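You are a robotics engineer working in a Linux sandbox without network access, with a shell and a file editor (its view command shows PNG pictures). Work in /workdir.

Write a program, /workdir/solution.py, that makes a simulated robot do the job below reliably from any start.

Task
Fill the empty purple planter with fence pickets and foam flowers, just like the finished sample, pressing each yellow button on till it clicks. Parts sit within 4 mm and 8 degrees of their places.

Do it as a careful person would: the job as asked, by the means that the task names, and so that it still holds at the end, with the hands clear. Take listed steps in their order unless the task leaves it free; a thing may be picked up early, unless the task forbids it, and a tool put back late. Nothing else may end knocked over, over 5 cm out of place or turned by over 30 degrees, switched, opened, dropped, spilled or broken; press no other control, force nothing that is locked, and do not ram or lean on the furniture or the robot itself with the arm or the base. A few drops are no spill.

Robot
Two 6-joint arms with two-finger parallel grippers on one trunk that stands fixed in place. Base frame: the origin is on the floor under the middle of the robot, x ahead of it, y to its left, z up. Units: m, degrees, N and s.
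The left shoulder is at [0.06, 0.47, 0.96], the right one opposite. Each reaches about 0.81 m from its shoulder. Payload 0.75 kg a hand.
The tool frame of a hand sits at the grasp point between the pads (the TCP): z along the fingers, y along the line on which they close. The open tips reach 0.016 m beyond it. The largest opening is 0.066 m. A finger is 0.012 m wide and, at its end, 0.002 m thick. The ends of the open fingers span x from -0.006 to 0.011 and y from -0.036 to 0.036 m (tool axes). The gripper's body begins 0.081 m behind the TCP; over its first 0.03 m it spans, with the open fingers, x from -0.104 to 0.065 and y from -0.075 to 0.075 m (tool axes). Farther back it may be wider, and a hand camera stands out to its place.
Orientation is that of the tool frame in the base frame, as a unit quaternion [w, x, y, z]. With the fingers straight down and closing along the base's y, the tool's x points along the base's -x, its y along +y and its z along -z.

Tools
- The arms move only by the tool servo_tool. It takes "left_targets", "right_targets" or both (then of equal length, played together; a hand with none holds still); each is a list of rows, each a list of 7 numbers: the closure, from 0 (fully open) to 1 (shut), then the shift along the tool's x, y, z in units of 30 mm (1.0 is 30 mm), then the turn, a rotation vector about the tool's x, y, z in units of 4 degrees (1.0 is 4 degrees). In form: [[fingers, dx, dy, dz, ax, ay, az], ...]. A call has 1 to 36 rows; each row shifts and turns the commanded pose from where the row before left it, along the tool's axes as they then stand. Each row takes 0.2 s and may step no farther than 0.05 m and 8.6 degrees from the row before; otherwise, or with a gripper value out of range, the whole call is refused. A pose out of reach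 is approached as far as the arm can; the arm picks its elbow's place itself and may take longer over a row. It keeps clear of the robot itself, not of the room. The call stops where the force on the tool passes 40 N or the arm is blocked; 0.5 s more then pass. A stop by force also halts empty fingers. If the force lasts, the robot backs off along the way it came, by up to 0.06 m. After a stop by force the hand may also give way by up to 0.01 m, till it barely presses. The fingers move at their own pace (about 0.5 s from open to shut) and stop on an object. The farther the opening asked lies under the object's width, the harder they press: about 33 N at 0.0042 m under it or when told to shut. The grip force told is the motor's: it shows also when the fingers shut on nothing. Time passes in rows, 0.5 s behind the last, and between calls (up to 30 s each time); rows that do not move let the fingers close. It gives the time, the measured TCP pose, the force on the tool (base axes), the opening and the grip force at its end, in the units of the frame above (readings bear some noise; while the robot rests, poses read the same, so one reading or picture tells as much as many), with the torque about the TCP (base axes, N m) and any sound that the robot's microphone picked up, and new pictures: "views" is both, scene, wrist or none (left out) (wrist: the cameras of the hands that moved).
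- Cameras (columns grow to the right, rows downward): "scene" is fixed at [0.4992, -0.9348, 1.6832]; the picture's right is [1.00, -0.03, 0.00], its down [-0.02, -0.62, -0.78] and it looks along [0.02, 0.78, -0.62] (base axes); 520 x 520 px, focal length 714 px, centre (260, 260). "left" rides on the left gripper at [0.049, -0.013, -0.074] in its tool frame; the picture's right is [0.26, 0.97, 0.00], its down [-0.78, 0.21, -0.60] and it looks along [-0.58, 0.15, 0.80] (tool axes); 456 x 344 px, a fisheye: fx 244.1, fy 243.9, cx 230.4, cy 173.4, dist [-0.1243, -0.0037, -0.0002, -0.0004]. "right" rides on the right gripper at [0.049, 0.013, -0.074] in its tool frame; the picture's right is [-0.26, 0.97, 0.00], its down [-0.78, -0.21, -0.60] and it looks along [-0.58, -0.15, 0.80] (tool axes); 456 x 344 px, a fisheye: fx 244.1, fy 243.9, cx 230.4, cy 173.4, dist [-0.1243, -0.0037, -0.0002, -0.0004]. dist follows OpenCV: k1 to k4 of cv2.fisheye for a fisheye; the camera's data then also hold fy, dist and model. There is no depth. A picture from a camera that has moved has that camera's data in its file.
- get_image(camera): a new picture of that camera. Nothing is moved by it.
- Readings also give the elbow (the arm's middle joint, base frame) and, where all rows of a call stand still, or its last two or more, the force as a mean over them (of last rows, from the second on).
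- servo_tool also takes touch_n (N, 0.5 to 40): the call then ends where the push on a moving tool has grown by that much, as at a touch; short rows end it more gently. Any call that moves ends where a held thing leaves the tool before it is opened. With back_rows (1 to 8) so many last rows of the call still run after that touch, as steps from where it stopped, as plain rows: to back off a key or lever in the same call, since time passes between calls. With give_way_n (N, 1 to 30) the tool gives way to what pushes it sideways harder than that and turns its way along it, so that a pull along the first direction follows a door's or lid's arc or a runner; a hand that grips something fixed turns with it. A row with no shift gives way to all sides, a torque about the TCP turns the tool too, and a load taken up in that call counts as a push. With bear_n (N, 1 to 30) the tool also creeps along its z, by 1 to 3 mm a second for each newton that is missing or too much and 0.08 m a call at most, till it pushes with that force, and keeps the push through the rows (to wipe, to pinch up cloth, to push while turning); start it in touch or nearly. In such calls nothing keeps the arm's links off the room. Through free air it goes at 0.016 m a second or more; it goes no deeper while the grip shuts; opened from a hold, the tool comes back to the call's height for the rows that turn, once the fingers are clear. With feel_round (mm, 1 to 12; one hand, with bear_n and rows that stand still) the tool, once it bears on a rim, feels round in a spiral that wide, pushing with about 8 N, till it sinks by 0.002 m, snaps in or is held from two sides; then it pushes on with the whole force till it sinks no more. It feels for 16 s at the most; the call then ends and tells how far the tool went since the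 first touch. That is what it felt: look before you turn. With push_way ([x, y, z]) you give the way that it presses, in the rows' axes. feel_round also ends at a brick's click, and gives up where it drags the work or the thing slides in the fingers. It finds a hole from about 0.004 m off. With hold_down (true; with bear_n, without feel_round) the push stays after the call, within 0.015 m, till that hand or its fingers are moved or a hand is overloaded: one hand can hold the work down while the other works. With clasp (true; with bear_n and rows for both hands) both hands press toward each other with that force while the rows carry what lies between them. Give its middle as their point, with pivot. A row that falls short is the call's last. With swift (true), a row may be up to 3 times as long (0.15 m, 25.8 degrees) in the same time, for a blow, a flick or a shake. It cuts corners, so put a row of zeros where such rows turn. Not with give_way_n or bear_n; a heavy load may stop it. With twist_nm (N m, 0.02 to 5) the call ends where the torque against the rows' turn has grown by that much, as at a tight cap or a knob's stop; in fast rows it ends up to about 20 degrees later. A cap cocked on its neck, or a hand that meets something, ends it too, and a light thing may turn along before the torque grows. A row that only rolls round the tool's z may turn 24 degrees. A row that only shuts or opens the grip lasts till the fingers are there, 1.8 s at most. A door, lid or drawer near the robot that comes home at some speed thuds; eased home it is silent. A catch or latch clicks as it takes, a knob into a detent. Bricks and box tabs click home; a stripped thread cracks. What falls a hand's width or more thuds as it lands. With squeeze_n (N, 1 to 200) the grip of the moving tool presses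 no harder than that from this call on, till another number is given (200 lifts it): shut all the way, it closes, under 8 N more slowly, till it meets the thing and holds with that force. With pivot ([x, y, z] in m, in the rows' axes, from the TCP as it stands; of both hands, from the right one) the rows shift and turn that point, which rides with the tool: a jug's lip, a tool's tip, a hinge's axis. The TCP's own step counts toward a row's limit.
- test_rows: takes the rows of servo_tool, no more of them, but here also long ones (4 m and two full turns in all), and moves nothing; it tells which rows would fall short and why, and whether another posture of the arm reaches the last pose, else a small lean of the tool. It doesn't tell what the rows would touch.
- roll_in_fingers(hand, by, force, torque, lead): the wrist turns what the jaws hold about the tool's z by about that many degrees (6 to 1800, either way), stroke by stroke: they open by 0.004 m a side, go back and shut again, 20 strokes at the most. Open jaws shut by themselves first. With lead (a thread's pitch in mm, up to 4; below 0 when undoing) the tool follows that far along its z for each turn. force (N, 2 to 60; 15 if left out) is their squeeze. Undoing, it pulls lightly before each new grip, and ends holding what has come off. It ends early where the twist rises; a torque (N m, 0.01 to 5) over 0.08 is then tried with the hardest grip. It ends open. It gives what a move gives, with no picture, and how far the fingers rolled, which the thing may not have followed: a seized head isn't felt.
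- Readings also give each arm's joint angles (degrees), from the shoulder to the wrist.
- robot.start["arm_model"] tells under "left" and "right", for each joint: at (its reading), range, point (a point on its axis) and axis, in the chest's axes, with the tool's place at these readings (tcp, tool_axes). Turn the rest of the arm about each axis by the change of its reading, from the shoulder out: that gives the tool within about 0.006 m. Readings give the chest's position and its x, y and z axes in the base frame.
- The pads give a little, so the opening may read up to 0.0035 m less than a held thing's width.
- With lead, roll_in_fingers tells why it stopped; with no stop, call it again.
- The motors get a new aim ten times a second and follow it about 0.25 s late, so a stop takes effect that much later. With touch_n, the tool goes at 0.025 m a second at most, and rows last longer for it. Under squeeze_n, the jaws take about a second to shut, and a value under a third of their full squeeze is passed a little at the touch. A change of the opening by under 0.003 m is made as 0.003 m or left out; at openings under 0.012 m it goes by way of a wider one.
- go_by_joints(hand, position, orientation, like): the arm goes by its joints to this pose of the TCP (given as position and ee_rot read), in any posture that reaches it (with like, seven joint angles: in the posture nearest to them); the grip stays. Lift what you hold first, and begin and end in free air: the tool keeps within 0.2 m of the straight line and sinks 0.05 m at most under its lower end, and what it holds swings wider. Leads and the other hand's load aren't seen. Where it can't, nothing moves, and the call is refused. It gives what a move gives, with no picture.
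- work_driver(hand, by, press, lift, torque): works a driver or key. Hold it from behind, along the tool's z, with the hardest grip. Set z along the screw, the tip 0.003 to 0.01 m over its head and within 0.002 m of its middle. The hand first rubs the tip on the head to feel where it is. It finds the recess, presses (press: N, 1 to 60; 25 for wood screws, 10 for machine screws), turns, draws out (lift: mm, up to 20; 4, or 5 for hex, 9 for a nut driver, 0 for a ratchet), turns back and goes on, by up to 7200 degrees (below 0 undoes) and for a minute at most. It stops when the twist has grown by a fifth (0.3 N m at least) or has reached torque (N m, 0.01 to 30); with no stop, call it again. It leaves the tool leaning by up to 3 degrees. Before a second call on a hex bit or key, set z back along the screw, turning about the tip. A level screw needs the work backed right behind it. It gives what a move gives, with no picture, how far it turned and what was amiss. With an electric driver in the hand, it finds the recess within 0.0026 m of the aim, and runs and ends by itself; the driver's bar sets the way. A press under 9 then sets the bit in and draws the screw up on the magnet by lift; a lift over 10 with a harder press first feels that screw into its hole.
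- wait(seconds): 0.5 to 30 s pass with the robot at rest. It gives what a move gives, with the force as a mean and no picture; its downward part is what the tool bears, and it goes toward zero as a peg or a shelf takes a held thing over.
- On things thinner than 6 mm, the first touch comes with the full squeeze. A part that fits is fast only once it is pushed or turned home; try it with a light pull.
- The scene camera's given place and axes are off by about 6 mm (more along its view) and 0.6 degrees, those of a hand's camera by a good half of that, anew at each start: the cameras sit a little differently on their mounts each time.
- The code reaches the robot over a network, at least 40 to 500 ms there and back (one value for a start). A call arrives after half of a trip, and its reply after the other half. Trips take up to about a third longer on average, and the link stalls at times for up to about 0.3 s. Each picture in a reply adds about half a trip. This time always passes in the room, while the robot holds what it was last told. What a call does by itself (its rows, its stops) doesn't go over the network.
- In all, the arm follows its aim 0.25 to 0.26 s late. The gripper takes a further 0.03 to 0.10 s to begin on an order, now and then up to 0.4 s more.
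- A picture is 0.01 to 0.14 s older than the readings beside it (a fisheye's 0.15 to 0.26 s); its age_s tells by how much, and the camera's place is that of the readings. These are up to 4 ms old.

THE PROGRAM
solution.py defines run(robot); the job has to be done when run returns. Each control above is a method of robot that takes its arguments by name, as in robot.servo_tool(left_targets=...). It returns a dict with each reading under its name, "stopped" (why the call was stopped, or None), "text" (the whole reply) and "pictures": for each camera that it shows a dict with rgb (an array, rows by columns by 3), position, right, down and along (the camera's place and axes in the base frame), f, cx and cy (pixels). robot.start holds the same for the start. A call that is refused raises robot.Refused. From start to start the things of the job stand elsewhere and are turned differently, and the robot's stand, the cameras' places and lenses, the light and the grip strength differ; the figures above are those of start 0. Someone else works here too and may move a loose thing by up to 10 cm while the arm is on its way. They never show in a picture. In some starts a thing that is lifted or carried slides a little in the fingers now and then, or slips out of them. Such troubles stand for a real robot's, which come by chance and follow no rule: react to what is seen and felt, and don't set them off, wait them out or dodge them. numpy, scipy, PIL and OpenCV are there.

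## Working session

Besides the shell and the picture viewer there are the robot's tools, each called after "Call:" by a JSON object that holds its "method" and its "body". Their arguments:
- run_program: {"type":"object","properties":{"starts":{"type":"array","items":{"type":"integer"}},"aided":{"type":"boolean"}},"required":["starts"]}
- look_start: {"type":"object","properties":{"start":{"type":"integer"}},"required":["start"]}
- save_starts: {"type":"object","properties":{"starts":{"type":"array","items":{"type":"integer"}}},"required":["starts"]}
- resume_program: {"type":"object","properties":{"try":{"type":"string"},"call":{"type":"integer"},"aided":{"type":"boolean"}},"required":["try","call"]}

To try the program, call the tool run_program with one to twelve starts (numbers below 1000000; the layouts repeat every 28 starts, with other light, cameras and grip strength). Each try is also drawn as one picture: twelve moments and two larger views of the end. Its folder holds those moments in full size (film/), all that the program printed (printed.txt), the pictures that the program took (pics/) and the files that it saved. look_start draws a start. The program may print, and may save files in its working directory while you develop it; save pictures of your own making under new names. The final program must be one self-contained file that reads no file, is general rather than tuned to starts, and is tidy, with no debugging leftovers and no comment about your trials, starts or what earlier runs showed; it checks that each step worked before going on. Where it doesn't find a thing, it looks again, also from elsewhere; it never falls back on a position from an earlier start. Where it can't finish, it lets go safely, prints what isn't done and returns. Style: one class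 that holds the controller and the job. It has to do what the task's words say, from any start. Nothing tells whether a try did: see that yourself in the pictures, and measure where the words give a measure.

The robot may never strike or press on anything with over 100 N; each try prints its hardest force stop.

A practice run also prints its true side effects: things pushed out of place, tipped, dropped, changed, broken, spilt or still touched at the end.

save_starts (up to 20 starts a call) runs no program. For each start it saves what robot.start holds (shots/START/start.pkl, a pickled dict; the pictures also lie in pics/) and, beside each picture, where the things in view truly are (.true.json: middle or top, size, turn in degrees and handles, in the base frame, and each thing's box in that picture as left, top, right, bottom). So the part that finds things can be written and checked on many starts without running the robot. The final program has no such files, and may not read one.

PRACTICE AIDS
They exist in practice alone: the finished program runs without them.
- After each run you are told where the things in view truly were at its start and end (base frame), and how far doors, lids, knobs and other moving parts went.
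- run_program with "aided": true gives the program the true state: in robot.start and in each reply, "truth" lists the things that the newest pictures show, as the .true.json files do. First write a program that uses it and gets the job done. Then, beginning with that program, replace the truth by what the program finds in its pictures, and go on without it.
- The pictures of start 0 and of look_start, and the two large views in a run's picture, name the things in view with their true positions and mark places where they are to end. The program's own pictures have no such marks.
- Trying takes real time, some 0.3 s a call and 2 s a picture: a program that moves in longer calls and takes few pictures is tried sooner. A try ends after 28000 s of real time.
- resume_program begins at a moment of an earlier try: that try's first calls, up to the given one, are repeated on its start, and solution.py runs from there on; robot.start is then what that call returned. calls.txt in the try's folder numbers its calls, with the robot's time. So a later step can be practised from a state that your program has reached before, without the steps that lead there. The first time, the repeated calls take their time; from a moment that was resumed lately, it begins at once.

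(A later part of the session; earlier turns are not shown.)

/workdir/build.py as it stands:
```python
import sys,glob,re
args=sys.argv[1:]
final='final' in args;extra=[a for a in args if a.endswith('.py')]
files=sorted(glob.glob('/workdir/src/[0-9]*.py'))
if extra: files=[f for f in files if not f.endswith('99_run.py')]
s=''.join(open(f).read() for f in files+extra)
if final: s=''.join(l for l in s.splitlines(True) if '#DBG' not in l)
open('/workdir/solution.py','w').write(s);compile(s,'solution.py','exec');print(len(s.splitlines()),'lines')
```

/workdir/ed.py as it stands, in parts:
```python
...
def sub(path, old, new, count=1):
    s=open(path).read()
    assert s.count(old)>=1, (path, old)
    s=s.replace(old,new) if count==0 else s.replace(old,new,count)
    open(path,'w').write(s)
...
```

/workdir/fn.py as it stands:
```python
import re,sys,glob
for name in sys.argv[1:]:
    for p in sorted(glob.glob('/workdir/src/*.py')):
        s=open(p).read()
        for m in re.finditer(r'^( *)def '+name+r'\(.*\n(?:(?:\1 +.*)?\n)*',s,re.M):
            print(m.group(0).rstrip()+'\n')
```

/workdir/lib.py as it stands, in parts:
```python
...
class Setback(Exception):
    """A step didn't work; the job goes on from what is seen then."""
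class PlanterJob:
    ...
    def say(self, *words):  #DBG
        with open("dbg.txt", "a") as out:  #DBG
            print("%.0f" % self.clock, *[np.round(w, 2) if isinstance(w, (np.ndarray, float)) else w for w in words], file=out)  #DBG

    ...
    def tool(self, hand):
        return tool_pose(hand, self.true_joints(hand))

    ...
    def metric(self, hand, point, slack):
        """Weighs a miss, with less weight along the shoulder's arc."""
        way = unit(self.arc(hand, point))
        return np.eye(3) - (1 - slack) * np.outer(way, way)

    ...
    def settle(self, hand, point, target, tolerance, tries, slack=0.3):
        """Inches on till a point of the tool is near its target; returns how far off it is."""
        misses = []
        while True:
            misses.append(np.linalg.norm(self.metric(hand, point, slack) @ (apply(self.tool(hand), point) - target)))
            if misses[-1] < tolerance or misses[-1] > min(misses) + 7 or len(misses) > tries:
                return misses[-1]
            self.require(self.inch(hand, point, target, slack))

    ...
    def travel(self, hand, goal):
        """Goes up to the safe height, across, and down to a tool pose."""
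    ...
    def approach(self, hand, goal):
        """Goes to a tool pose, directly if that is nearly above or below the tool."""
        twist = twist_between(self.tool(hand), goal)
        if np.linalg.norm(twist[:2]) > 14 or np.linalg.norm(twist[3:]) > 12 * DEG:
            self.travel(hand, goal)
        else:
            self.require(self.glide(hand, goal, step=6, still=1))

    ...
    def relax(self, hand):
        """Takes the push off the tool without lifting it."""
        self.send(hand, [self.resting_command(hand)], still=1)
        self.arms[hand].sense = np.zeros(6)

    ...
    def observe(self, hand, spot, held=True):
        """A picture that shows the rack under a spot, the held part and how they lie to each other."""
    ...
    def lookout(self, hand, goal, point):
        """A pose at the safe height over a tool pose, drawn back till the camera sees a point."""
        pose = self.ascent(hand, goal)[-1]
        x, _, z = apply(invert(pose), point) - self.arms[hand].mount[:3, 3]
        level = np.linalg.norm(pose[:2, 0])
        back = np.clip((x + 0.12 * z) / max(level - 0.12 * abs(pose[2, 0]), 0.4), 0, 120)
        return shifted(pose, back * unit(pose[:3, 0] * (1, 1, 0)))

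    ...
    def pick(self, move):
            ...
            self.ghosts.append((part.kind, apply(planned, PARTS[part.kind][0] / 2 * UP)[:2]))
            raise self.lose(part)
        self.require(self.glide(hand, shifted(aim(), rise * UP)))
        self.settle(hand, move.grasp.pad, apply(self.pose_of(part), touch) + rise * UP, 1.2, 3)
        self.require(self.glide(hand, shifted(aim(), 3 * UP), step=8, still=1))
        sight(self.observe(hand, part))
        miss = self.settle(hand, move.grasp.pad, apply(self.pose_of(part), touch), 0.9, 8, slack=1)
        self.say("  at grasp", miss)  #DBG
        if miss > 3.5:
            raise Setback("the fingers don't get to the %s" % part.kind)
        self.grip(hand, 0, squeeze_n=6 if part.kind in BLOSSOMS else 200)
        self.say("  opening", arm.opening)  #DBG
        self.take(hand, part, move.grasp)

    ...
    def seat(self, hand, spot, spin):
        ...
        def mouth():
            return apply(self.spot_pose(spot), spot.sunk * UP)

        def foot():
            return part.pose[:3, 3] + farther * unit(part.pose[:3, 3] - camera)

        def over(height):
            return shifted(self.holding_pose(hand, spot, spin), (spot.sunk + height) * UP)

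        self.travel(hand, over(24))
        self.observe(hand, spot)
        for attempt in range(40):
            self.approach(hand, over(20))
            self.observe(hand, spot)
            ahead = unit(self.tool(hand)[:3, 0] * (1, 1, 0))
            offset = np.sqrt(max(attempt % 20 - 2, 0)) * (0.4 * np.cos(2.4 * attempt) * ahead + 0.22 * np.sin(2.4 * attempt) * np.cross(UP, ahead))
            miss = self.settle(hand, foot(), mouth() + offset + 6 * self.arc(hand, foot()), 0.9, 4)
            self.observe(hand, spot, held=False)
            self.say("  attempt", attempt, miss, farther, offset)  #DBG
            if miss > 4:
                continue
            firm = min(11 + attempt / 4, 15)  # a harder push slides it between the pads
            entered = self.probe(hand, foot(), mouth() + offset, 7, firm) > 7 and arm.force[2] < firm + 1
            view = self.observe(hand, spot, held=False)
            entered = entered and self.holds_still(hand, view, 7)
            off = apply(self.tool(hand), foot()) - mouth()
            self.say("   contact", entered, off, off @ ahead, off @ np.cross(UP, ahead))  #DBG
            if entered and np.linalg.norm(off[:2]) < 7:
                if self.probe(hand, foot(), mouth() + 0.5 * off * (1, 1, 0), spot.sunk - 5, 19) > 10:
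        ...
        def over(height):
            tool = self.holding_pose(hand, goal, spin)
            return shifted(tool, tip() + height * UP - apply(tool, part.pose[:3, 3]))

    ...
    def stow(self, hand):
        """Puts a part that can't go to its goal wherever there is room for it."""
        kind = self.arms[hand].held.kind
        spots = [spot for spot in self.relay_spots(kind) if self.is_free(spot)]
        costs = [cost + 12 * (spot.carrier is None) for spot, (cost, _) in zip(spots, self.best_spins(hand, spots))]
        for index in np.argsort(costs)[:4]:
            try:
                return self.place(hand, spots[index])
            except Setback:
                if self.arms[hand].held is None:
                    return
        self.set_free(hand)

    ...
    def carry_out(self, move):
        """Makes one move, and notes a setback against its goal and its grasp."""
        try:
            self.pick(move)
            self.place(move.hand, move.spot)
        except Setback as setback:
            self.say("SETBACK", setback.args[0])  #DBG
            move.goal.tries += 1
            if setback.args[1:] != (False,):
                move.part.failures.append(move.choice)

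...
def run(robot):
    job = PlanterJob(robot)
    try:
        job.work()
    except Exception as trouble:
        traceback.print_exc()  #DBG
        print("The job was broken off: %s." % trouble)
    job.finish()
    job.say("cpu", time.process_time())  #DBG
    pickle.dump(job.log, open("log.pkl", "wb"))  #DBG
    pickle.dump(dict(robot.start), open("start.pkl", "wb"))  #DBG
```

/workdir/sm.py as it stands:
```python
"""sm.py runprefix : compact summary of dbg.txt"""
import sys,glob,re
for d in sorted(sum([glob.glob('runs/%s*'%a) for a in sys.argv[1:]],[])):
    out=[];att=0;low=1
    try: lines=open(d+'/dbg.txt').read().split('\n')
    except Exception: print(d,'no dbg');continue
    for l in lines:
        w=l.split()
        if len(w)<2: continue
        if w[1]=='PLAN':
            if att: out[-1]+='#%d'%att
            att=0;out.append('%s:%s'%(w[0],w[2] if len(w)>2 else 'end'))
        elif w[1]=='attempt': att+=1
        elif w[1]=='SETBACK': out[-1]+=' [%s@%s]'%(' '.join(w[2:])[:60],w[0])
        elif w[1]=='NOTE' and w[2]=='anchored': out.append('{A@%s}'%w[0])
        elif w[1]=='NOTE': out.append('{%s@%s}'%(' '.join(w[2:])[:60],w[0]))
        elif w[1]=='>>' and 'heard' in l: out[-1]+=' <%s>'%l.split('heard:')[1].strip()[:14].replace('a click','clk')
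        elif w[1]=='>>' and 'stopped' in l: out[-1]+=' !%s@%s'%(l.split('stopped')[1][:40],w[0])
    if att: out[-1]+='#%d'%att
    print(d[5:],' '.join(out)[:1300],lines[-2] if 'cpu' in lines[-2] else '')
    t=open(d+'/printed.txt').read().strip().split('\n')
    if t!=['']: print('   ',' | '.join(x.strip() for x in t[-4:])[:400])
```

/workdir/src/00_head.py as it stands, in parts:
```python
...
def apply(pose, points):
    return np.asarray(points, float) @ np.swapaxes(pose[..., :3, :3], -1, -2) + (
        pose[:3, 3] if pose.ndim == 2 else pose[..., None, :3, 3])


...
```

```bash
cd /workdir && python3 - <<'E'
from ed import *
sub(M,'''        """Inches on till a point of the tool is near its target; returns how far off it is."""
        misses = []
        while True:
            misses.append(np.linalg.norm(self.metric(hand, point, slack) @ (apply(self.tool(hand), point) - target)))
''','''        """Inches on till a point of the tool is near its target or bears on something; returns how far off it is."""
        misses = []
        while True:
            off = apply(self.tool(hand), point) - target
            misses.append(np.linalg.norm(self.metric(hand, point, slack) @ off))
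            if len(misses) > 1 and off[2] > 0 and self.arms[hand].force[2] > 18:
                self.say("NOTE bears", off, self.arms[hand].force)  #DBG
                self.relax(hand)
                return misses[-1]
''')
sub(S,'''        if miss > 3.5:
            raise Setback("the fingers''','''        if miss > 4:
            raise Setback("the fingers''')
sub(S,'''        for attempt in range(40):
            self.approach(hand, over(20))
''','''        for attempt in range(24):
            if attempt % 7 == 6:  # a fresh look, against another background
                self.travel(hand, self.lookout(hand, over(24), mouth()))
                arm.sighted, farther = False, farther / 2
                self.observe(hand, spot)
            self.approach(hand, over(20))
''')
sub(S,"max(attempt % 20 - 2, 0)","max(attempt - 2, 0)")
sub(S,"np.argsort(costs)[:4]","np.argsort(costs)[:3]")
sub(R,'''            except Setback as setback:
                print("Setback: %s." % setback.args[0])
''','''            except Exception as trouble:
                traceback.print_exc()  #DBG
                print("Setback: %s." % trouble)
''')
E
python3 fn.py place_camera calibrate_mount look_at; grep -n "class Setback" -A4 src/*.py; grep -n "pad, \|PAD_X *=" src/00_head.py | head -3
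```

```text
    def place_camera(self, view):
        correction = self.state[self.MOUNT[view.camera]]
        if view.camera in HANDS:
            view.tool = tool_pose(view.camera, view.joints + self.joint_errors(view.camera))
            view.pose = view.tool @ nudged(self.arms[view.camera].mount, correction)
            view.fingers = silhouettes(view, [apply(view.tool, piece) for piece in finger_pieces(view.opening)])
        else:
            view.tool, view.pose, view.fingers = np.eye(4), nudged(view.given, correction), []

    def calibrate_mount(self, view):
        """Finds where a hand's camera truly sits from the fingers in its picture."""
        pose, prior = self.expectation(view, None)
        start = best_shift(view, "fingers", pose, grid(9, 9, 9, step=1) @ pose[:3, :3].T).pose
        fit = fit_edges(view, "fingers", start, prior, expected=pose)
        return fit.share > 0.6 and self.learn(view, None, fit, prior)

    def look_at(self, hand, point, turn=0.0, needed=None, height=235):
        """A view of a point from well above, with the hand turned that many degrees off the arm's line."""
        heading = np.arctan2(*(point - SHOULDERS[hand])[1::-1]) + turn * DEG
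        rotation = tool_rotation(heading, 0)
        pose = frame(rotation, (*(point + 25 * rotation[:, 0])[:2], TABLE + height))
        self.travel(hand, self.ascent(hand, within_reach(hand, pose, point))[-1])
        return self.picture(hand, needed)

src/10_class.py:3:class Setback(Exception):
src/10_class.py-4-    """A step didn't work; the job goes on from what is seen then."""
src/10_class.py-5-
src/10_class.py-6-
src/10_class.py-7-class PlanterJob:
283:def grasp(heading, tilt, pad, height, width, cost):
287:    return Record(pose=frame(rotation, height * UP - rotation @ pad), pad=pad, width=width,
```

```bash
cd /workdir && python3 build.py
```

```text
2075 lines
```

Call:
{"method": "run_program", "body": {"starts": [206,207,209,212,213,214,215,216], "aided": true}}

```text
start 206: the program ran to its end; ended at 2157 s after 940 calls; force stops 0; side effects: none; picture: runs/029_start206/film.png
truly, at the start (base frame, m): doll planter middle [0.473, 0.145, 0.778], turned 74.0 degrees; short fence picket middle [0.49, -0.123, 0.816], turned -109.0 degrees; tall fence picket middle [0.475, -0.166, 0.828], turned -109.0 degrees; tall fence picket middle [0.518, -0.038, 0.828], turned -109.0 degrees; short fence picket middle [0.505, -0.081, 0.816], turned -109.0 degrees; medium flower stem middle [0.461, -0.09, 0.81], turned -109.0 degrees; foam blossom middle [0.347, -0.109, 0.764], turned -91.0 degrees; tall flower stem middle [0.443, -0.142, 0.823], turned -109.0 degrees; foam blossom middle [0.353, 0.164, 0.764], turned -11.0 degrees; short flower stem middle [0.478, -0.037, 0.799], turned -109.0 degrees; foam blossom middle [0.343, 0.295, 0.764], turned -20.0 degrees; flower button middle [0.386, -0.033, 0.766], turned -19.0 degrees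; flower button middle [0.32, 0.057, 0.766], turned -18.0 degrees; flower button middle [0.364, 0.041, 0.766], turned 119.0 degrees; stick holder middle [0.481, -0.097, 0.771], turned -109.0 degrees; sample planter middle [0.455, 0.399, 0.829], turned -73.0 degrees
truly, at the end (base frame, m): doll planter middle [0.473, 0.145, 0.778], turned 74.0 degrees; short fence picket middle [0.49, -0.123, 0.816], turned -109.0 degrees; tall fence picket middle [0.475, -0.166, 0.828], turned -109.0 degrees; tall fence picket middle [0.518, -0.038, 0.828], turned -109.0 degrees; short fence picket middle [0.505, -0.081, 0.816], turned -109.0 degrees; medium flower stem middle [0.461, -0.09, 0.81], turned -109.0 degrees; foam blossom middle [0.347, -0.109, 0.764], turned -91.0 degrees; tall flower stem middle [0.443, -0.142, 0.823], turned -109.0 degrees; foam blossom middle [0.353, 0.164, 0.764], turned -11.0 degrees; short flower stem middle [0.478, -0.037, 0.799], turned -109.0 degrees; foam blossom middle [0.343, 0.295, 0.764], turned -20.0 degrees; flower button middle [0.386, -0.033, 0.766], turned -19.0 degrees; flower button middle [0.32, 0.057, 0.766], turned -18.0 degrees; flower button middle [0.364, 0.041, 0.766], turned 119.0 degrees; sample planter middle [0.455, 0.399, 0.829], turned -73.0 degrees; foam strip middle [0.629, 0.515, 0.761], turned -91.0 degrees
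truly, parts that move: glue gun trigger slides from 0 (shut) to 10 (open) mm: -0 at the start, -0 to -0 on the way, -0 at the end; punch lever turns from 0 (shut) to 20 (open) degrees: -0 at the start, -0 to -0 on the way, -0 at the end; right desk drawer slides from 0 (shut) to 320 (open) mm: 0 at the start, 0 to 0 on the way, 0 at the end; punch catch drawer slides from 0 (shut) to 62 (open) mm: 0 at the start, 0 to 0 on the way, 0 at the end; punch ram slides from 0 (shut) to 22 (open) mm: 22 at the start, 22 to 22 on the way, 22 at the end
Not done: the short picket at -67 mm along the planter.
Not done: the tall picket at -22 mm along the planter.
Not done: the tall picket at +22 mm along the planter.
Not done: the short picket at +67 mm along the planter.
Not done: the medium stem at -55 mm along the planter.
Not done: the pink blossom at -55 mm along the planter.
Not done: the button at -55 mm along the planter.
Not done: the tall stem at +0 mm along the planter.
Not done: the orange blossom at +0 mm along the planter.
Not done: the button at +0 mm along the planter.
Not done: the short stem at +55 mm along the planter.
Not done: the red blossom at +55 mm along the planter.
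Not done: the button at +55 mm along the planter.

start 207: the program ran to its end; ended at 1056 s after 721 calls; force stops 0; side effects: none; picture: runs/029_start207/film.png
truly, at the start (base frame, m): doll planter middle [0.449, 0.119, 0.778], turned -86.0 degrees; short fence picket middle [0.464, -0.125, 0.816], turned -95.0 degrees; tall fence picket middle [0.459, -0.17, 0.828], turned -95.0 degrees; tall fence picket middle [0.471, -0.035, 0.828], turned -95.0 degrees; short fence picket middle [0.468, -0.08, 0.816], turned -95.0 degrees; medium flower stem middle [0.427, -0.099, 0.81], turned -95.0 degrees; foam blossom middle [0.32, -0.128, 0.764], turned -135.0 degrees; tall flower stem middle [0.423, -0.154, 0.823], turned -95.0 degrees; foam blossom middle [0.329, 0.168, 0.764], turned -26.0 degrees; short flower stem middle [0.432, -0.044, 0.799], turned -95.0 degrees; foam blossom middle [0.393, 0.259, 0.764], turned 155.0 degrees; flower button middle [0.308, 0.038, 0.766], turned -41.0 degrees; flower button middle [0.343, 0.082, 0.766], turned 43.0 degrees; flower button middle [0.273, -0.016, 0.766], turned 93.0 degrees; stick holder middle [0.449, -0.101, 0.771], turned -95.0 degrees; glue gun trigger middle [0.594, -0.063, 0.775], slid to -0.0 (shut 0.0, open 0.01)
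truly, at the end (base frame, m): doll planter middle [0.449, 0.119, 0.778], turned -86.0 degrees; short fence picket middle [0.477, 0.053, 0.822], turned -86.0 degrees; tall fence picket middle [0.469, 0.142, 0.834], turned -86.0 degrees; tall fence picket middle [0.474, 0.098, 0.834], turned -86.0 degrees; short fence picket middle [0.467, 0.187, 0.822], turned -86.0 degrees; medium flower stem middle [0.432, 0.174, 0.82], turned -41.0 degrees; foam blossom middle [0.431, 0.176, 0.856], turned -85.0 degrees; tall flower stem middle [0.436, 0.118, 0.832], turned 3.0 degrees; foam blossom middle [0.436, 0.117, 0.881], turned 94.0 degrees; short flower stem middle [0.44, 0.063, 0.808], turned -56.0 degrees; foam blossom middle [0.44, 0.063, 0.834], turned 96.0 degrees; flower button middle [0.44, 0.063, 0.844], turned 39.0 degrees; flower button middle [0.431, 0.177, 0.866], turned 93.0 degrees; flower button middle [0.437, 0.118, 0.891], turned 48.0 degrees; sample planter middle [0.392, 0.407, 0.829], turned -94.0 degrees; foam strip middle [0.583, 0.52, 0.761], turned -95.0 degrees
truly, parts that move: glue gun trigger slides from 0 (shut) to 10 (open) mm: -0 at the start, -0 to -0 on the way, -0 at the end; punch lever turns from 0 (shut) to 20 (open) degrees: -0 at the start, -0 to -0 on the way, -0 at the end; punch ram slides from 0 (shut) to 22 (open) mm: 22 at the start, 22 to 22 on the way, 22 at the end; punch catch drawer slides from 0 (shut) to 62 (open) mm: 0 at the start, 0 to 0 on the way, 0 at the end; right desk drawer slides from 0 (shut) to 320 (open) mm: 0 at the start, 0 to 0 on the way, 0 at the end

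start 209: the program ran to its end; ended at 806 s after 595 calls; force stops 0; side effects: none; picture: runs/029_start209/film.png
truly, at the start (base frame, m): doll planter middle [0.445, -0.017, 0.778], turned -99.0 degrees; short fence picket middle [0.354, -0.264, 0.816], turned -120.0 degrees; tall fence picket middle [0.331, -0.303, 0.828], turned -120.0 degrees; tall fence picket middle [0.399, -0.186, 0.828], turned -120.0 degrees; short fence picket middle [0.377, -0.225, 0.816], turned -120.0 degrees; medium flower stem middle [0.332, -0.225, 0.81], turned -120.0 degrees; foam blossom middle [0.259, 0.031, 0.764], turned -27.0 degrees; tall flower stem middle [0.304, -0.273, 0.823], turned -120.0 degrees; foam blossom middle [0.338, -0.028, 0.764], turned -25.0 degrees; short flower stem middle [0.36, -0.178, 0.799], turned -120.0 degrees; foam blossom middle [0.341, 0.083, 0.764], turned 171.0 degrees; flower button middle [0.604, -0.284, 0.766], turned 177.0 degrees; flower button middle [0.469, 0.103, 0.766], turned -71.0 degrees; flower button middle [0.36, -0.092, 0.766], turned 65.0 degrees; sample planter middle [0.35, 0.274, 0.829], turned -101.0 degrees; punch lever middle [0.617, 0.135, 0.847], turned to -0.0 degrees (shut 0.0, open 20.0)
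truly, at the end (base frame, m): doll planter middle [0.445, -0.017, 0.778], turned -99.0 degrees; short fence picket middle [0.46, -0.088, 0.822], turned 81.0 degrees; tall fence picket middle [0.467, -0.043, 0.834], turned -99.0 degrees; tall fence picket middle [0.472, 0.002, 0.834], turned -99.0 degrees; short fence picket middle [0.479, 0.046, 0.822], turned 81.0 degrees; medium flower stem middle [0.442, 0.039, 0.819], turned -73.0 degrees; foam blossom middle [0.441, 0.038, 0.856], turned 141.0 degrees; tall flower stem middle [0.433, -0.015, 0.832], turned -85.0 degrees; foam blossom middle [0.433, -0.015, 0.881], turned -38.0 degrees; short flower stem middle [0.425, -0.069, 0.808], turned -158.0 degrees; foam blossom middle [0.425, -0.069, 0.834], turned 81.0 degrees; flower button middle [0.442, 0.039, 0.866], turned -141.0 degrees; flower button middle [0.433, -0.015, 0.891], turned -62.0 degrees; flower button middle [0.425, -0.069, 0.844], turned 57.0 degrees; sample planter middle [0.35, 0.274, 0.829], turned -101.0 degrees; stick holder middle [0.352, -0.237, 0.771], turned -120.0 degrees
truly, parts that move: punch lever turns from 0 (shut) to 20 (open) degrees: -0 at the start, -0 to -0 on the way, -0 at the end; glue gun trigger slides from 0 (shut) to 10 (open) mm: -0 at the start, -0 to -0 on the way, -0 at the end; punch ram slides from 0 (shut) to 22 (open) mm: 22 at the start, 22 to 22 on the way, 22 at the end; punch catch drawer slides from 0 (shut) to 62 (open) mm: 0 at the start, 0 to 0 on the way, 0 at the end; glue gun switch slides from 0 (shut) to 9 (open) mm: 0 at the start, 0 to 0 on the way, 0 at the end; right desk drawer slides from 0 (shut) to 320 (open) mm: 0 at the start, 0 to 0 on the way, 0 at the end

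start 212: the program ran to its end; ended at 981 s after 770 calls; force stops 0; side effects: none; picture: runs/029_start212/film.png
truly, at the start (base frame, m): doll planter middle [0.449, 0.068, 0.778], turned -95.0 degrees; short fence picket middle [0.48, -0.167, 0.816], turned -89.0 degrees; tall fence picket middle [0.48, -0.212, 0.828], turned -89.0 degrees; tall fence picket middle [0.478, -0.077, 0.828], turned -89.0 degrees; short fence picket middle [0.48, -0.122, 0.816], turned -89.0 degrees; medium flower stem middle [0.441, -0.145, 0.81], turned -89.0 degrees; foam blossom middle [0.312, 0.06, 0.764], turned 180.0 degrees; tall flower stem middle [0.442, -0.2, 0.823], turned -89.0 degrees; foam blossom middle [0.308, 0.179, 0.764], turned -123.0 degrees; short flower stem middle [0.44, -0.09, 0.799], turned -89.0 degrees; foam blossom middle [0.469, 0.262, 0.764], turned -105.0 degrees; flower button middle [0.336, -0.135, 0.766], turned -57.0 degrees; flower button middle [0.361, 0.105, 0.766], turned 91.0 degrees; flower button middle [0.258, -0.03, 0.766], turned 4.0 degrees; stick holder middle [0.463, -0.144, 0.771], turned -89.0 degrees; glue gun trigger middle [0.594, -0.063, 0.775], slid to -0.0 (shut 0.0, open 0.01)
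truly, at the end (base frame, m): doll planter middle [0.448, 0.067, 0.778], turned -96.0 degrees; short fence picket middle [0.465, -0.002, 0.822], turned -97.0 degrees; tall fence picket middle [0.474, 0.087, 0.834], turned -96.0 degrees; tall fence picket middle [0.47, 0.042, 0.834], turned -98.0 degrees; short fence picket middle [0.478, 0.132, 0.822], turned -95.0 degrees; foam blossom middle [0.442, 0.122, 0.856], turned -156.0 degrees; foam blossom middle [0.436, 0.068, 0.881], turned -154.0 degrees; foam blossom middle [0.43, 0.014, 0.834], turned -36.0 degrees; flower button middle [0.431, 0.014, 0.844], turned -133.0 degrees; flower button middle [0.442, 0.122, 0.866], turned 168.0 degrees; flower button middle [0.436, 0.068, 0.891], turned 88.0 degrees; sample planter middle [0.35, 0.354, 0.829], turned -85.0 degrees; foam strip middle [0.579, 0.465, 0.761], turned -91.0 degrees; foam strip middle [0.575, 0.41, 0.761], turned -87.0 degrees
truly, parts that move: glue gun trigger slides from 0 (shut) to 10 (open) mm: -0 at the start, -0 to -0 on the way, -0 at the end; punch lever turns from 0 (shut) to 20 (open) degrees: -0 at the start, -0 to -0 on the way, -0 at the end; punch catch drawer slides from 0 (shut) to 62 (open) mm: 0 at the start, 0 to 0 on the way, 0 at the end; punch ram slides from 0 (shut) to 22 (open) mm: 22 at the start, 22 to 22 on the way, 22 at the end; glue gun switch slides from 0 (shut) to 9 (open) mm: 0 at the start, 0 to 0 on the way, 0 at the end; right desk drawer slides from 0 (shut) to 320 (open) mm: 0 at the start, 0 to 0 on the way, 0 at the end

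start 213: the program ran to its end; ended at 838 s after 656 calls; force stops 0; side effects: none; picture: runs/029_start213/film.png
truly, at the start (base frame, m): doll planter middle [0.481, 0.077, 0.778], turned 112.0 degrees; short fence picket middle [0.515, -0.192, 0.816], turned -89.0 degrees; tall fence picket middle [0.514, -0.237, 0.828], turned -89.0 degrees; tall fence picket middle [0.513, -0.102, 0.828], turned -89.0 degrees; short fence picket middle [0.514, -0.147, 0.816], turned -89.0 degrees; medium flower stem middle [0.475, -0.17, 0.81], turned -89.0 degrees; foam blossom middle [0.374, 0.094, 0.764], turned 88.0 degrees; tall flower stem middle [0.476, -0.225, 0.823], turned -89.0 degrees; foam blossom middle [0.342, 0.024, 0.764], turned 76.0 degrees; short flower stem middle [0.475, -0.115, 0.799], turned -89.0 degrees; foam blossom middle [0.339, 0.159, 0.764], turned 56.0 degrees; flower button middle [0.614, -0.255, 0.766], turned 127.0 degrees; flower button middle [0.32, -0.154, 0.766], turned -21.0 degrees; flower button middle [0.328, -0.233, 0.766], turned 31.0 degrees; stick holder middle [0.497, -0.17, 0.771], turned -89.0 degrees; sample planter middle [0.412, 0.349, 0.829], turned -117.0 degrees
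truly, at the end (base frame, m): doll planter middle [0.481, 0.077, 0.778], turned 112.0 degrees; short fence picket middle [0.432, 0.131, 0.822], turned -68.0 degrees; tall fence picket middle [0.47, 0.048, 0.834], turned -68.0 degrees; tall fence picket middle [0.45, 0.089, 0.834], turned -68.0 degrees; short fence picket middle [0.484, 0.005, 0.822], turned -68.0 degrees; medium flower stem middle [0.514, 0.031, 0.819], turned -23.0 degrees; foam blossom middle [0.513, 0.032, 0.856], turned 53.0 degrees; tall flower stem middle [0.492, 0.082, 0.832], turned -24.0 degrees; foam blossom middle [0.493, 0.082, 0.881], turned 111.0 degrees; foam blossom middle [0.472, 0.133, 0.834], turned 111.0 degrees; flower button middle [0.514, 0.031, 0.866], turned -152.0 degrees; flower button middle [0.472, 0.133, 0.844], turned 26.0 degrees; flower button middle [0.492, 0.082, 0.891], turned -52.0 degrees; sample planter middle [0.412, 0.349, 0.829], turned -117.0 degrees; foam strip middle [0.633, 0.47, 0.761], turned -95.0 degrees
truly, parts that move: glue gun trigger slides from 0 (shut) to 10 (open) mm: -0 at the start, -0 to -0 on the way, -0 at the end; punch lever turns from 0 (shut) to 20 (open) degrees: -0 at the start, -0 to -0 on the way, -0 at the end; punch catch drawer slides from 0 (shut) to 62 (open) mm: 0 at the start, 0 to 0 on the way, 0 at the end; punch ram slides from 0 (shut) to 22 (open) mm: 22 at the start, 22 to 22 on the way, 22 at the end; right desk drawer slides from 0 (shut) to 320 (open) mm: 0 at the start, 0 to 0 on the way, 0 at the end; glue gun switch slides from 0 (shut) to 9 (open) mm: 0 at the start, 0 to 0 on the way, 0 at the end

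start 214: the program ran to its end; ended at 936 s after 594 calls; force stops 0; side effects: none; picture: runs/029_start214/film.png
truly, at the start (base frame, m): doll planter middle [0.374, 0.153, 0.778], turned -178.0 degrees; short fence picket middle [0.482, -0.055, 0.816], turned -79.0 degrees; tall fence picket middle [0.489, -0.099, 0.828], turned -79.0 degrees; tall fence picket middle [0.464, 0.033, 0.828], turned -79.0 degrees; short fence picket middle [0.473, -0.011, 0.816], turned -79.0 degrees; medium flower stem middle [0.439, -0.04, 0.81], turned -79.0 degrees; foam blossom middle [0.333, -0.013, 0.764], turned 15.0 degrees; tall flower stem middle [0.45, -0.094, 0.823], turned -79.0 degrees; foam blossom middle [0.34, 0.246, 0.764], turned -109.0 degrees; short flower stem middle [0.429, 0.014, 0.799], turned -79.0 degrees; foam blossom middle [0.35, 0.339, 0.764], turned -77.0 degrees; flower button middle [0.273, 0.275, 0.766], turned 51.0 degrees; flower button middle [0.343, 0.08, 0.766], turned 157.0 degrees; flower button middle [0.271, 0.051, 0.766], turned -61.0 degrees; stick holder middle [0.461, -0.036, 0.771], turned -79.0 degrees; glue gun trigger middle [0.594, 0.037, 0.775], slid to -0.0 (shut 0.0, open 0.01)
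truly, at the end (base frame, m): doll planter middle [0.374, 0.153, 0.778], turned -178.0 degrees; short fence picket middle [0.307, 0.127, 0.822], turned 2.0 degrees; tall fence picket middle [0.397, 0.128, 0.834], turned 2.0 degrees; tall fence picket middle [0.352, 0.126, 0.834], turned -178.0 degrees; short fence picket middle [0.443, 0.133, 0.822], turned -178.0 degrees; foam blossom middle [0.427, 0.167, 0.856], turned 6.0 degrees; tall flower stem middle [0.374, 0.163, 0.832], turned -149.0 degrees; foam blossom middle [0.375, 0.162, 0.881], turned -58.0 degrees; foam blossom middle [0.318, 0.163, 0.834], turned 121.0 degrees; flower button middle [0.319, 0.163, 0.844], turned -34.0 degrees; flower button middle [0.375, 0.161, 0.891], turned 24.0 degrees; flower button middle [0.428, 0.167, 0.866], turned -113.0 degrees; sample planter middle [0.408, 0.495, 0.829], turned -72.0 degrees; foam strip middle [0.575, 0.51, 0.761], turned -87.0 degrees; foam strip middle [0.579, 0.565, 0.761], turned -91.0 degrees; foam strip middle [0.583, 0.62, 0.761], turned -95.0 degrees
truly, parts that move: glue gun trigger slides from 0 (shut) to 10 (open) mm: -0 at the start, -0 to -0 on the way, -0 at the end; punch lever turns from 0 (shut) to 20 (open) degrees: -0 at the start, -0 to -0 on the way, -0 at the end; right desk drawer slides from 0 (shut) to 320 (open) mm: 0 at the start, 0 to 0 on the way, 0 at the end; punch ram slides from 0 (shut) to 22 (open) mm: 22 at the start, 22 to 22 on the way, 22 at the end; glue gun switch slides from 0 (shut) to 9 (open) mm: 0 at the start, 0 to 0 on the way, 0 at the end; punch catch drawer slides from 0 (shut) to 62 (open) mm: 0 at the start, 0 to 0 on the way, 0 at the end

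start 215: the program ran to its end; ended at 818 s after 604 calls; force stops 0; side effects: none; picture: runs/029_start215/film.png
truly, at the start (base frame, m): doll planter middle [0.471, -0.027, 0.778], turned -96.0 degrees; short fence picket middle [0.443, -0.266, 0.816], turned -93.0 degrees; tall fence picket middle [0.44, -0.311, 0.828], turned -93.0 degrees; tall fence picket middle [0.447, -0.176, 0.828], turned -93.0 degrees; short fence picket middle [0.446, -0.221, 0.816], turned -93.0 degrees; medium flower stem middle [0.406, -0.241, 0.81], turned -93.0 degrees; foam blossom middle [0.266, 0.045, 0.764], turned -155.0 degrees; tall flower stem middle [0.403, -0.296, 0.823], turned -93.0 degrees; foam blossom middle [0.335, -0.012, 0.764], turned -10.0 degrees; short flower stem middle [0.409, -0.186, 0.799], turned -93.0 degrees; foam blossom middle [0.353, 0.096, 0.764], turned -133.0 degrees; flower button middle [0.443, 0.171, 0.766], turned 61.0 degrees; flower button middle [0.325, -0.176, 0.766], turned -106.0 degrees; flower button middle [0.285, -0.149, 0.766], turned 65.0 degrees; stick holder middle [0.428, -0.242, 0.771], turned -93.0 degrees; punch lever middle [0.617, 0.135, 0.847], turned to -0.0 degrees (shut 0.0, open 20.0)
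truly, at the end (base frame, m): doll planter middle [0.471, -0.027, 0.778], turned -96.0 degrees; short fence picket middle [0.504, 0.037, 0.822], turned -96.0 degrees; tall fence picket middle [0.493, -0.052, 0.834], turned -97.0 degrees; tall fence picket middle [0.497, -0.007, 0.834], turned -98.0 degrees; short fence picket middle [0.487, -0.097, 0.822], turned -97.0 degrees; medium flower stem middle [0.465, 0.029, 0.819], turned -22.0 degrees; foam blossom middle [0.464, 0.029, 0.856], turned -36.0 degrees; tall flower stem middle [0.459, -0.025, 0.832], turned -52.0 degrees; foam blossom middle [0.458, -0.025, 0.881], turned -96.0 degrees; short flower stem middle [0.453, -0.08, 0.808], turned -127.0 degrees; foam blossom middle [0.452, -0.079, 0.834], turned 143.0 degrees; flower button middle [0.465, 0.029, 0.866], turned -54.0 degrees; flower button middle [0.453, -0.08, 0.844], turned -145.0 degrees; flower button middle [0.459, -0.025, 0.891], turned -21.0 degrees; sample planter middle [0.34, 0.285, 0.829], turned -83.0 degrees; foam strip middle [0.583, 0.42, 0.761], turned -95.0 degrees
truly, parts that move: punch lever turns from 0 (shut) to 20 (open) degrees: -0 at the start, -0 to -0 on the way, -0 at the end; glue gun trigger slides from 0 (shut) to 10 (open) mm: -0 at the start, -0 to -0 on the way, -0 at the end; punch ram slides from 0 (shut) to 22 (open) mm: 22 at the start, 22 to 22 on the way, 22 at the end; punch catch drawer slides from 0 (shut) to 62 (open) mm: 0 at the start, 0 to 0 on the way, 0 at the end

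start 216: the program ran to its end; ended at 1115 s after 751 calls; force stops 0; side effects: none; picture: runs/029_start216/film.png
truly, at the start (base frame, m): doll planter middle [0.467, 0.081, 0.778], turned 88.0 degrees; short fence picket middle [0.483, -0.154, 0.816], turned -89.0 degrees; tall fence picket middle [0.483, -0.199, 0.828], turned -89.0 degrees; tall fence picket middle [0.481, -0.064, 0.828], turned -89.0 degrees; short fence picket middle [0.482, -0.109, 0.816], turned -89.0 degrees; medium flower stem middle [0.444, -0.132, 0.81], turned -89.0 degrees; foam blossom middle [0.339, -0.137, 0.764], turned -60.0 degrees; tall flower stem middle [0.445, -0.187, 0.823], turned -89.0 degrees; foam blossom middle [0.357, 0.278, 0.764], turned -154.0 degrees; short flower stem middle [0.443, -0.077, 0.799], turned -89.0 degrees; foam blossom middle [0.346, 0.165, 0.764], turned -108.0 degrees; flower button middle [0.303, -0.023, 0.766], turned 79.0 degrees; flower button middle [0.362, -0.06, 0.766], turned -39.0 degrees; flower button middle [0.273, 0.154, 0.766], turned 28.0 degrees; stick holder middle [0.466, -0.131, 0.771], turned -89.0 degrees; glue dish middle [0.57, 0.105, 0.771], turned -90.0 degrees
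truly, at the end (base frame, m): doll planter middle [0.467, 0.081, 0.778], turned 88.0 degrees; short fence picket middle [0.44, 0.015, 0.822], turned -92.0 degrees; tall fence picket middle [0.443, 0.059, 0.834], turned -92.0 degrees; tall fence picket middle [0.444, 0.105, 0.834], turned -92.0 degrees; short fence picket middle [0.446, 0.149, 0.822], turned -92.0 degrees; medium flower stem middle [0.477, 0.026, 0.819], turned -47.0 degrees; foam blossom middle [0.477, 0.026, 0.856], turned 28.0 degrees; tall flower stem middle [0.48, 0.081, 0.832], turned -16.0 degrees; foam blossom middle [0.479, 0.081, 0.881], turned 148.0 degrees; foam blossom middle [0.48, 0.136, 0.834], turned -35.0 degrees; flower button middle [0.48, 0.08, 0.891], turned 66.0 degrees; flower button middle [0.477, 0.026, 0.866], turned -6.0 degrees; flower button middle [0.481, 0.136, 0.844], turned 22.0 degrees; sample planter middle [0.424, 0.415, 0.829], turned -90.0 degrees; foam strip middle [0.583, 0.52, 0.761], turned -95.0 degrees; foam strip middle [0.579, 0.465, 0.761], turned -91.0 degrees
truly, parts that move: glue gun trigger slides from 0 (shut) to 10 (open) mm: -0 at the start, -0 to -0 on the way, -0 at the end; punch lever turns from 0 (shut) to 20 (open) degrees: -0 at the start, -0 to -0 on the way, -0 at the end; punch ram slides from 0 (shut) to 22 (open) mm: 22 at the start, 22 to 22 on the way, 22 at the end; punch catch drawer slides from 0 (shut) to 62 (open) mm: 0 at the start, 0 to 0 on the way, 0 at the end; right desk drawer slides from 0 (shut) to 320 (open) mm: 0 at the start, 0 to 0 on the way, 0 at the end
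```

```bash
cd /workdir; python3 sm.py 029_start2{07,09,12,13,14,15,16} | grep -v "Not done" | sed 's/=[0-9]*//g; s/ <snap>//g' | cut -c1-700; grep -v "track\|locate\|probe\|table\|search" runs/029_start206/dbg.txt | cut -c1-150 | head -30
```

```text
029_start207 74:tpi+22:L31/20#1 156:spi-67:R18/20>h-67#1 216:spi-67:L36/20#3 316:tpi-22:R18/20>h-67#1 372:tpi-22:L48/20#1 434:mst-55:L31/4#1 490:spi+67:R0/20>h-22#1 551:spi+67:R48/20#1 609:sst+55:L18/4#1 680:rbl+55:L0/42#1 730:pbl-55:L25/42#1 784:bbu+55:L0/17#1 840:tst+0:L48/8#1 897:bbu-55:L0/17#1 943:obl+0:L0/42#1 997:bbu+0:L0/17#1 1041:end 1056 cpu 82.57
029_start209 72:spi-67:R48/20>p-22#1 136:spi-67:L25/20#1 194:spi+67:R48/20#1 256:tpi-22:R36/20#1 304:tpi+22:R18/20#1 349:sst+55:R0/4#1 394:rbl+55:R18/42#1 441:bbu+55:R10/17#1 482:mst-55:R25/4#1 540:pbl-55:L31/42#1 593:bbu-55:R36/17#1 646:tst+0:R18/4#1 693:obl+0:R25/42#1 731:bbu+0:L25/17#1 783:end 806 cpu 73.95
029_start212 72:mst-55:R48/8#2 156:spi-67:R42/20>p+67#1 209:spi-67:L25/20#1 266:tpi+22:R48/20#3 346:tpi-22:R25/20>p+67#1 397:tpi-22:L31/20#1 460:spi+67:R0/20>h-22#1 515:spi+67:R48/20#1 570:sst+55:R18/4#1 613:rbl+55:L10/42#1 665:pbl-55:L0/42#1 708:bbu-55:L0/17#1 752:tst+0:R25/4#1 804:bbu+55:R18/17#1 849:obl+0:L10/42#1 894:bbu+0:L31/17#2 965:end 981 cpu 87.86
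029_start213 70:sst+55:L42/4#1 133:mst-55:R36/4 {rack not tracked@173} {rack not tracked@176} {rack not tracked@187} {rack not tracked@189} {rack not tracked@192} {rack not tracked@201} {rack not tracked@204} {rack not tracked@207} {rack not tracked@216} {rack not tracked@224}#3 224:rbl+55:L0/42#1 272:bbu+55:L31/17#1 324:tst+0:R42/8#1 384:pbl-55:L25/42#1 432:tpi+22:R42/20#1 487:spi-67:R25/20#2 550:tpi-22:R31/20#1 599:spi+67:R56/20#1 651:obl+0:L18/42#1 698:bbu+0:R42/17 [the button has moved@714] 714:bbu+0:R42/17#1 763:bbu-55:R36/17 [the button has moved@774] 774:bbu-55:R36/17#1 816:end 838 cpu 86.93
029_start214 77:tpi+22:L18/20#1 159:spi-67:L31/20#1 224:mst-55:L25/4#1 283:tst+0:L42/8#3 380:spi+67:R56/20#1 444:tpi-22:R48/20#1 516:sst+55:L10/4#1 586:rbl+55:L42/42#1 644:bbu+55:L0/17#1 699:pbl-55:L10/42#1 751:bbu-55:L0/17#1 803:obl+0:L10/42#1 860:bbu+0:L36/17#1 918:end 936 cpu 67.47
029_start215 75:tpi-22:R36/20#1 135:sst+55:R0/4#1 192:spi+67:R10/20#1 246:tpi+22:R18/20#1 293:spi-67:R0/20>h-67#1 337:spi-67:R56/20#1 399:rbl+55:R18/42#1 448:bbu+55:R0/17#1 492:mst-55:R25/4#1 541:pbl-55:L31/42#1 597:tst+0:R18/4#1 651:obl+0:R18/42#1 692:bbu-55:L25/17#1 749:bbu+0:R18/17#1 802:end 818 cpu 70.73
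029_start216 76:mst-55:R31/4#1 134:sst+55:L31/4#1 207:spi+67:R48/20>p-67#2 287:spi+67:L18/20#2 364:rbl+55:L0/42#1 419:tst+0:R48/8#1 481:tpi+22:R31/20>p-67#1 542:tpi+22:L25/20#1 607:spi-67:R48/20#2 694:pbl-55:L31/42#1 749:tpi-22:R48/20#1 823:bbu+55:L0/17 [the button is not where it should be@843] 898:bbu+55:L0/17#1 954:bbu-55:L18/17#1 1002:obl+0:L10/42#1 1052:bbu+0:L18/17#1 1099:end 1114 cpu 94.75
7 discover planter
11 discover planter right 0.99/172 (470,148,797,73)
38 discover holder right 0.72/92 (211,99,774,90) right 0.68/87 (476,-95,781,-108) right 0.62/127 (475,-95,781,-108) right 0.66/89 (334,-257,788,178) r
38 discover sample left 0.76/129 (456,399,796,-73) left 0.63/248 (458,398,795,-73) right 0.69/134 (454,392,803,-73)
38   refind 0.34 0.37 123 [  9.95 -44.09   2.8 ]
38   refind 0.43 0.43 183 [ 3.32 -1.61 -1.04]
55   refind 0.45 0.45 229 [ 1.05 -0.43 -1.55]
58   refind 0.44 0.44 225 [ 0.4   0.12 -0.76]
63   refind 0.47 0.47 158 [-3.61 64.01  2.35]
67   refind 0.43 0.47 179 [  1.15 -56.71  26.62]
67 sticks sample tp-67:-22 tp-22:47 tp22:55 tp67:-6 sp-67:10 sp-22:-31 sp22:-32 sp67:51 ms-55:-15 ms0:-6 ms55:-16 ts-55:-16 ts0:0 ts55:-29 ss-55:-16 s
67 flower -55 medium stem pink blossom 74.08 0.0 -23
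67 flower 0 tall stem orange blossom 87.12 0.0 -49
67 flower 55 short stem red blossom 82.4 0.0 -29
67 sticks holder tp-67:-17 tp-22:-26 tp22:-16 tp67:-14 sp-67:-21 sp-22:-21 sp22:-19 sp67:-15 ms-55:-24 ms0:-21 ms55:-18 ts-55:-35 ts0:-27 ts55:-23 ss-
67 PLAN spi-67:L42/20=37 tpi-22:L25/20=30 spi+67:L18/20=30 tpi+22:L25/20=33 mst-55:L0/4=10 pbl-55:L18/42=17 sst+55:L0/4=11 rbl+55:L0/42=10 bbu+55:L0/1
87   refind 0.42 0.67 55 [  8.77 141.04   3.69]
91   refind 0.43 0.55 60 [-0.89 18.64 -7.54]
94   refind 0.48 0.5 68 [-7.89 79.75 -9.93]
98   refind 0.52 0.69 45 [-15.36  32.93  16.93]
106   refind 0.29 0.29 143 [ 9.21 15.18 -2.18]
106   refind 0.34 0.39 41 [  9.05 -46.04  -1.87]
106 SETBACK the holder can't be seen
106 PLAN mst-55:L0/4=10 spi-67:L48/20=36 pbl-55:L25/42=11 tpi-22:L25/20=30 spi+67:L18/20=30 tpi+22:L25/20=32 sst+55:L0/4=11 rbl+55:L0/42=10 bbu+55:L0/
118   refind 0.59 0.75 108 [ 2.3  95.97  5.13]
122   refind 0.44 0.55 99 [ 1.4  55.39 25.6 ]
126   refind 0.46 0.55 56 [-3.6  52.53  1.58]
132   refind 0.49 0.57 58 [-16.36  19.14  19.47]
140   refind 0.29 0.3 143 [12.17 15.02 -4.56]
140   refind 0.36 0.4 30 [  9.29 -42.51  -0.48]
```

```bash
cd /workdir && grep "discover" runs/029_start206/dbg.txt | head -4 | cut -c1-400; python3 show.py 029_start206 0 39 c=4 n=8 s=1 o=0; python3 fn.py discover rack_candidates refind find_rack survey adopt track
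```

```text
7 discover planter
11 discover planter right 0.99/172 (470,148,797,73)
38 discover holder right 0.72/92 (211,99,774,90) right 0.68/87 (476,-95,781,-108) right 0.62/127 (475,-95,781,-108) right 0.66/89 (334,-257,788,178) right 0.60/115 (475,-96,783,-108)
38 discover sample left 0.76/129 (456,399,796,-73) left 0.63/248 (458,398,795,-73) right 0.69/134 (454,392,803,-73)
8
    def discover(self, name, views, searched):
        """Adds a rack from the best fit in the searched views and tracks it in all views."""
        if name in self.racks:
            return
        rack = Record(name=name, kind="holder" if name == "holder" else "planter", place=self.PLACE[name])
        found = []
        for view in searched:
            self.place_camera(view)
            for fit in self.rack_candidates(view, rack):
                if fit.share > (0.85 if name == "planter" else 0.45 if name == "sample" else 0.55):
                    if name != "sample" or self.blooms(view, fit.pose):
                        found.append((fit, view))
        found.sort(key=lambda pair: (pair[1].camera not in HANDS, -(pair[0].share - 0.4) * np.sqrt(pair[0].count)))
        self.say("discover", name, *["%s %.2f/%d (%d,%d,%d,%d)" % (v.camera, f.share, f.count, *f.pose[:3, 3], yaw_of(f.pose) / DEG) for f, v in found[:5]])  #DBG
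        for fit, view in found[:3]:
            if self.adopt(view, rack, fit):
                self.racks[name], view.tracked[name] = rack, True
                for other in views[::-1]:
                    self.register(other)
                return

    def rack_candidates(self, view, rack, near=None):
        """Fits a rack to each likely patch of its colour that is no other rack, the best fit first."""
        kind, prior = rack.kind, spread((20, 20, 20 if view.camera in HANDS else 8), (3, 3, 15))
        screens = self.screens(view, rack, *[part for part in self.parts if part.carrier not in HANDS], racks=True)
        fits = []
        for x, y, yaw, _ in islice(sightings([view], [screens], kind, 0.25), 4):
            if near is not None and np.linalg.norm(near[:2] - (x, y)) > 170:
                continue
            flips = []
            for flip in (0, np.pi):
                tries = [best_shift(view, kind, flat_pose(x, y, TABLE + RACKS[kind].size[2], turn),
                                    grid(28, 20, 0, step=4) @ about(2, turn).T, screens)
                         for turn in yaw + flip + np.arange(-12, 13, 4) * DEG]
                start = max(tries, key=lambda found: found.score).pose
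                flips.append(fit_edges(view, kind, start, prior, screens, reaches=(7, 5, 3, 2, 2)))
            fits.append(max(flips, key=lambda fit: fit.share))
            fits[-1].prior = prior
        for other in self.racks.values():
            if other is not rack:
                fits = [fit for fit in fits if gaps_to_rack(apply(fit.pose, grid(75, 25, 0, step=25) - 20 * UP),
                                                            other.kind, self.pose_of(other)).min() > 0]
        return sorted((fit for fit in fits if fit.count >= 50), key=lambda fit: -fit.share)

    def refind(self, view, rack):
        """Looks for a rack around the place where it was expected."""
        pose = self.pose_of(rack)
        fits = [fit for fit in self.rack_candidates(view, rack, pose[:3, 3])
                if np.linalg.norm(fit.pose[:2, 3] - pose[:2, 3]) < 150 and fit.pose[:2, 0] @ pose[:2, 0] > 0.3]
        for fit in fits[:1]:
            if fit.share > 0.85 and self.learn(view, rack, fit, fit.prior):
                return True
            state = self.state.copy()
            self.state[rack.place] = *fit.pose[:2, 3], yaw_of(fit.pose)
            screens = self.screens(view)
            self.state = state
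            again = fit_edges(view, rack.kind, fit.pose, fit.prior, screens, reaches=(3, 2, 2))
            again.prior = fit.prior
            self.say("  refind", fit.share, again.share, again.count, again.pose[:3, 3] - pose[:3, 3])  #DBG
            if again.share > 0.75 and again.count >= 40:
                return self.learn(view, rack, again, fit.prior) or self.adopt(view, rack, again)
        return False

    def find_rack(self, hand, rack):
        """Looks for a rack that has gone out of sight, from ever farther places."""
        middle = self.pose_of(rack)[:3, 3]
        for shift, turn in (((0, 0), 0), ((0, 0), 45), ((-60, 70), 0), ((-60, -70), 0), ((70, 0), -30)):
            if self.look_at(hand, middle + (*shift, 0), turn, rack, 265).tracked[rack.name]:
                return
        self.travel(hand, PARKING[hand])
        if not self.picture("scene", rack).tracked[rack.name]:
            raise Setback("the %s can't be seen" % rack.name)

    def survey(self):
        """Finds the racks, what stands in them and what lies on the table."""
        for hand in HANDS:
            self.calibrate_mount(self.make_view(hand, self.robot.start["pictures"][hand]))
        for shift in (0, 35, -35):
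            views = self.tour([], shift)
            for name in self.PLACE if "planter" in self.racks else ():
                self.discover(name, views, views)
            if len(self.racks) == 3:
                break
        else:
            raise Setback("the planter, the sample or the holder can't be found")
        for rack in (self.racks["sample"], self.racks["holder"]):
            middle = self.pose_of(rack)[:3, 3]
            views += [self.look_at(HANDS[int(middle[1] < 0)], middle, turn, rack) for turn in (25, -15)]
        for view in views:
            self.place_camera(view)
        self.read_sample(views)
        for kind, spot in self.read_sticks(views, self.racks["holder"]):
            self.add_part(kind, spot)
        for kind, count in [(blossom, 1) for blossom in BLOSSOMS] + [("button", 3)]:
            spots = self.find_on_table(views, kind, count)
            for spot in spots + [Record(carrier=None, x=None, pose=None, sunk=0)] * (count - len(spots)):
                self.add_part(kind, spot)
        places = [self.pose_of(part)[:2, 3] for part in self.parts if part.pose is not None]
        self.area = cv2.convexHull(np.float32(places))

    def adopt(self, view, rack, fit):
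        """Takes a fit for a rack, wherever that was believed to be."""
        state, cov = self.state.copy(), self.cov.copy()
        self.state[rack.place] = *fit.pose[:2, 3], yaw_of(fit.pose)
        self.cov[rack.place] = self.cov[:, rack.place] = 0
        self.loosen(rack, 60, 30)
        if self.learn(view, rack, fit, fit.prior):
            return True
        self.state, self.cov = state, cov
        self.place_camera(view)
        return False

    def track(self, view, rack):
        """Refines the calibration and a rack's place; None if the view shows too little of the rack."""
        pose, prior = self.expectation(view, rack)
        corners = apply(pose, pieces_of(rack.kind)[0])
        ray = pose[:3, 3] - view.pose[:3, 3]
        if in_picture(view, project(view, corners)).mean() < 0.2 or -unit(ray)[2] < 0.38:
            return None
        if np.trace(prior[:3, :3]) > 22 ** 2:
            return False
        fit = fit_edges(view, rack.kind, pose, prior, self.screens(view), reaches=(7, 4, 3, 2))
        self.last_fit = fit  #DBG
        if fit.count < 40:
            return None
        if fit.share < (0.7 if self.goals or rack.name == "planter" else 0.58):  # unknown things hide edges
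            return False
        if self.learn(view, rack, fit, prior):
            return True
        self.loosen(rack, 4, 2)
        return self.learn(view, rack, fit, prior)
```

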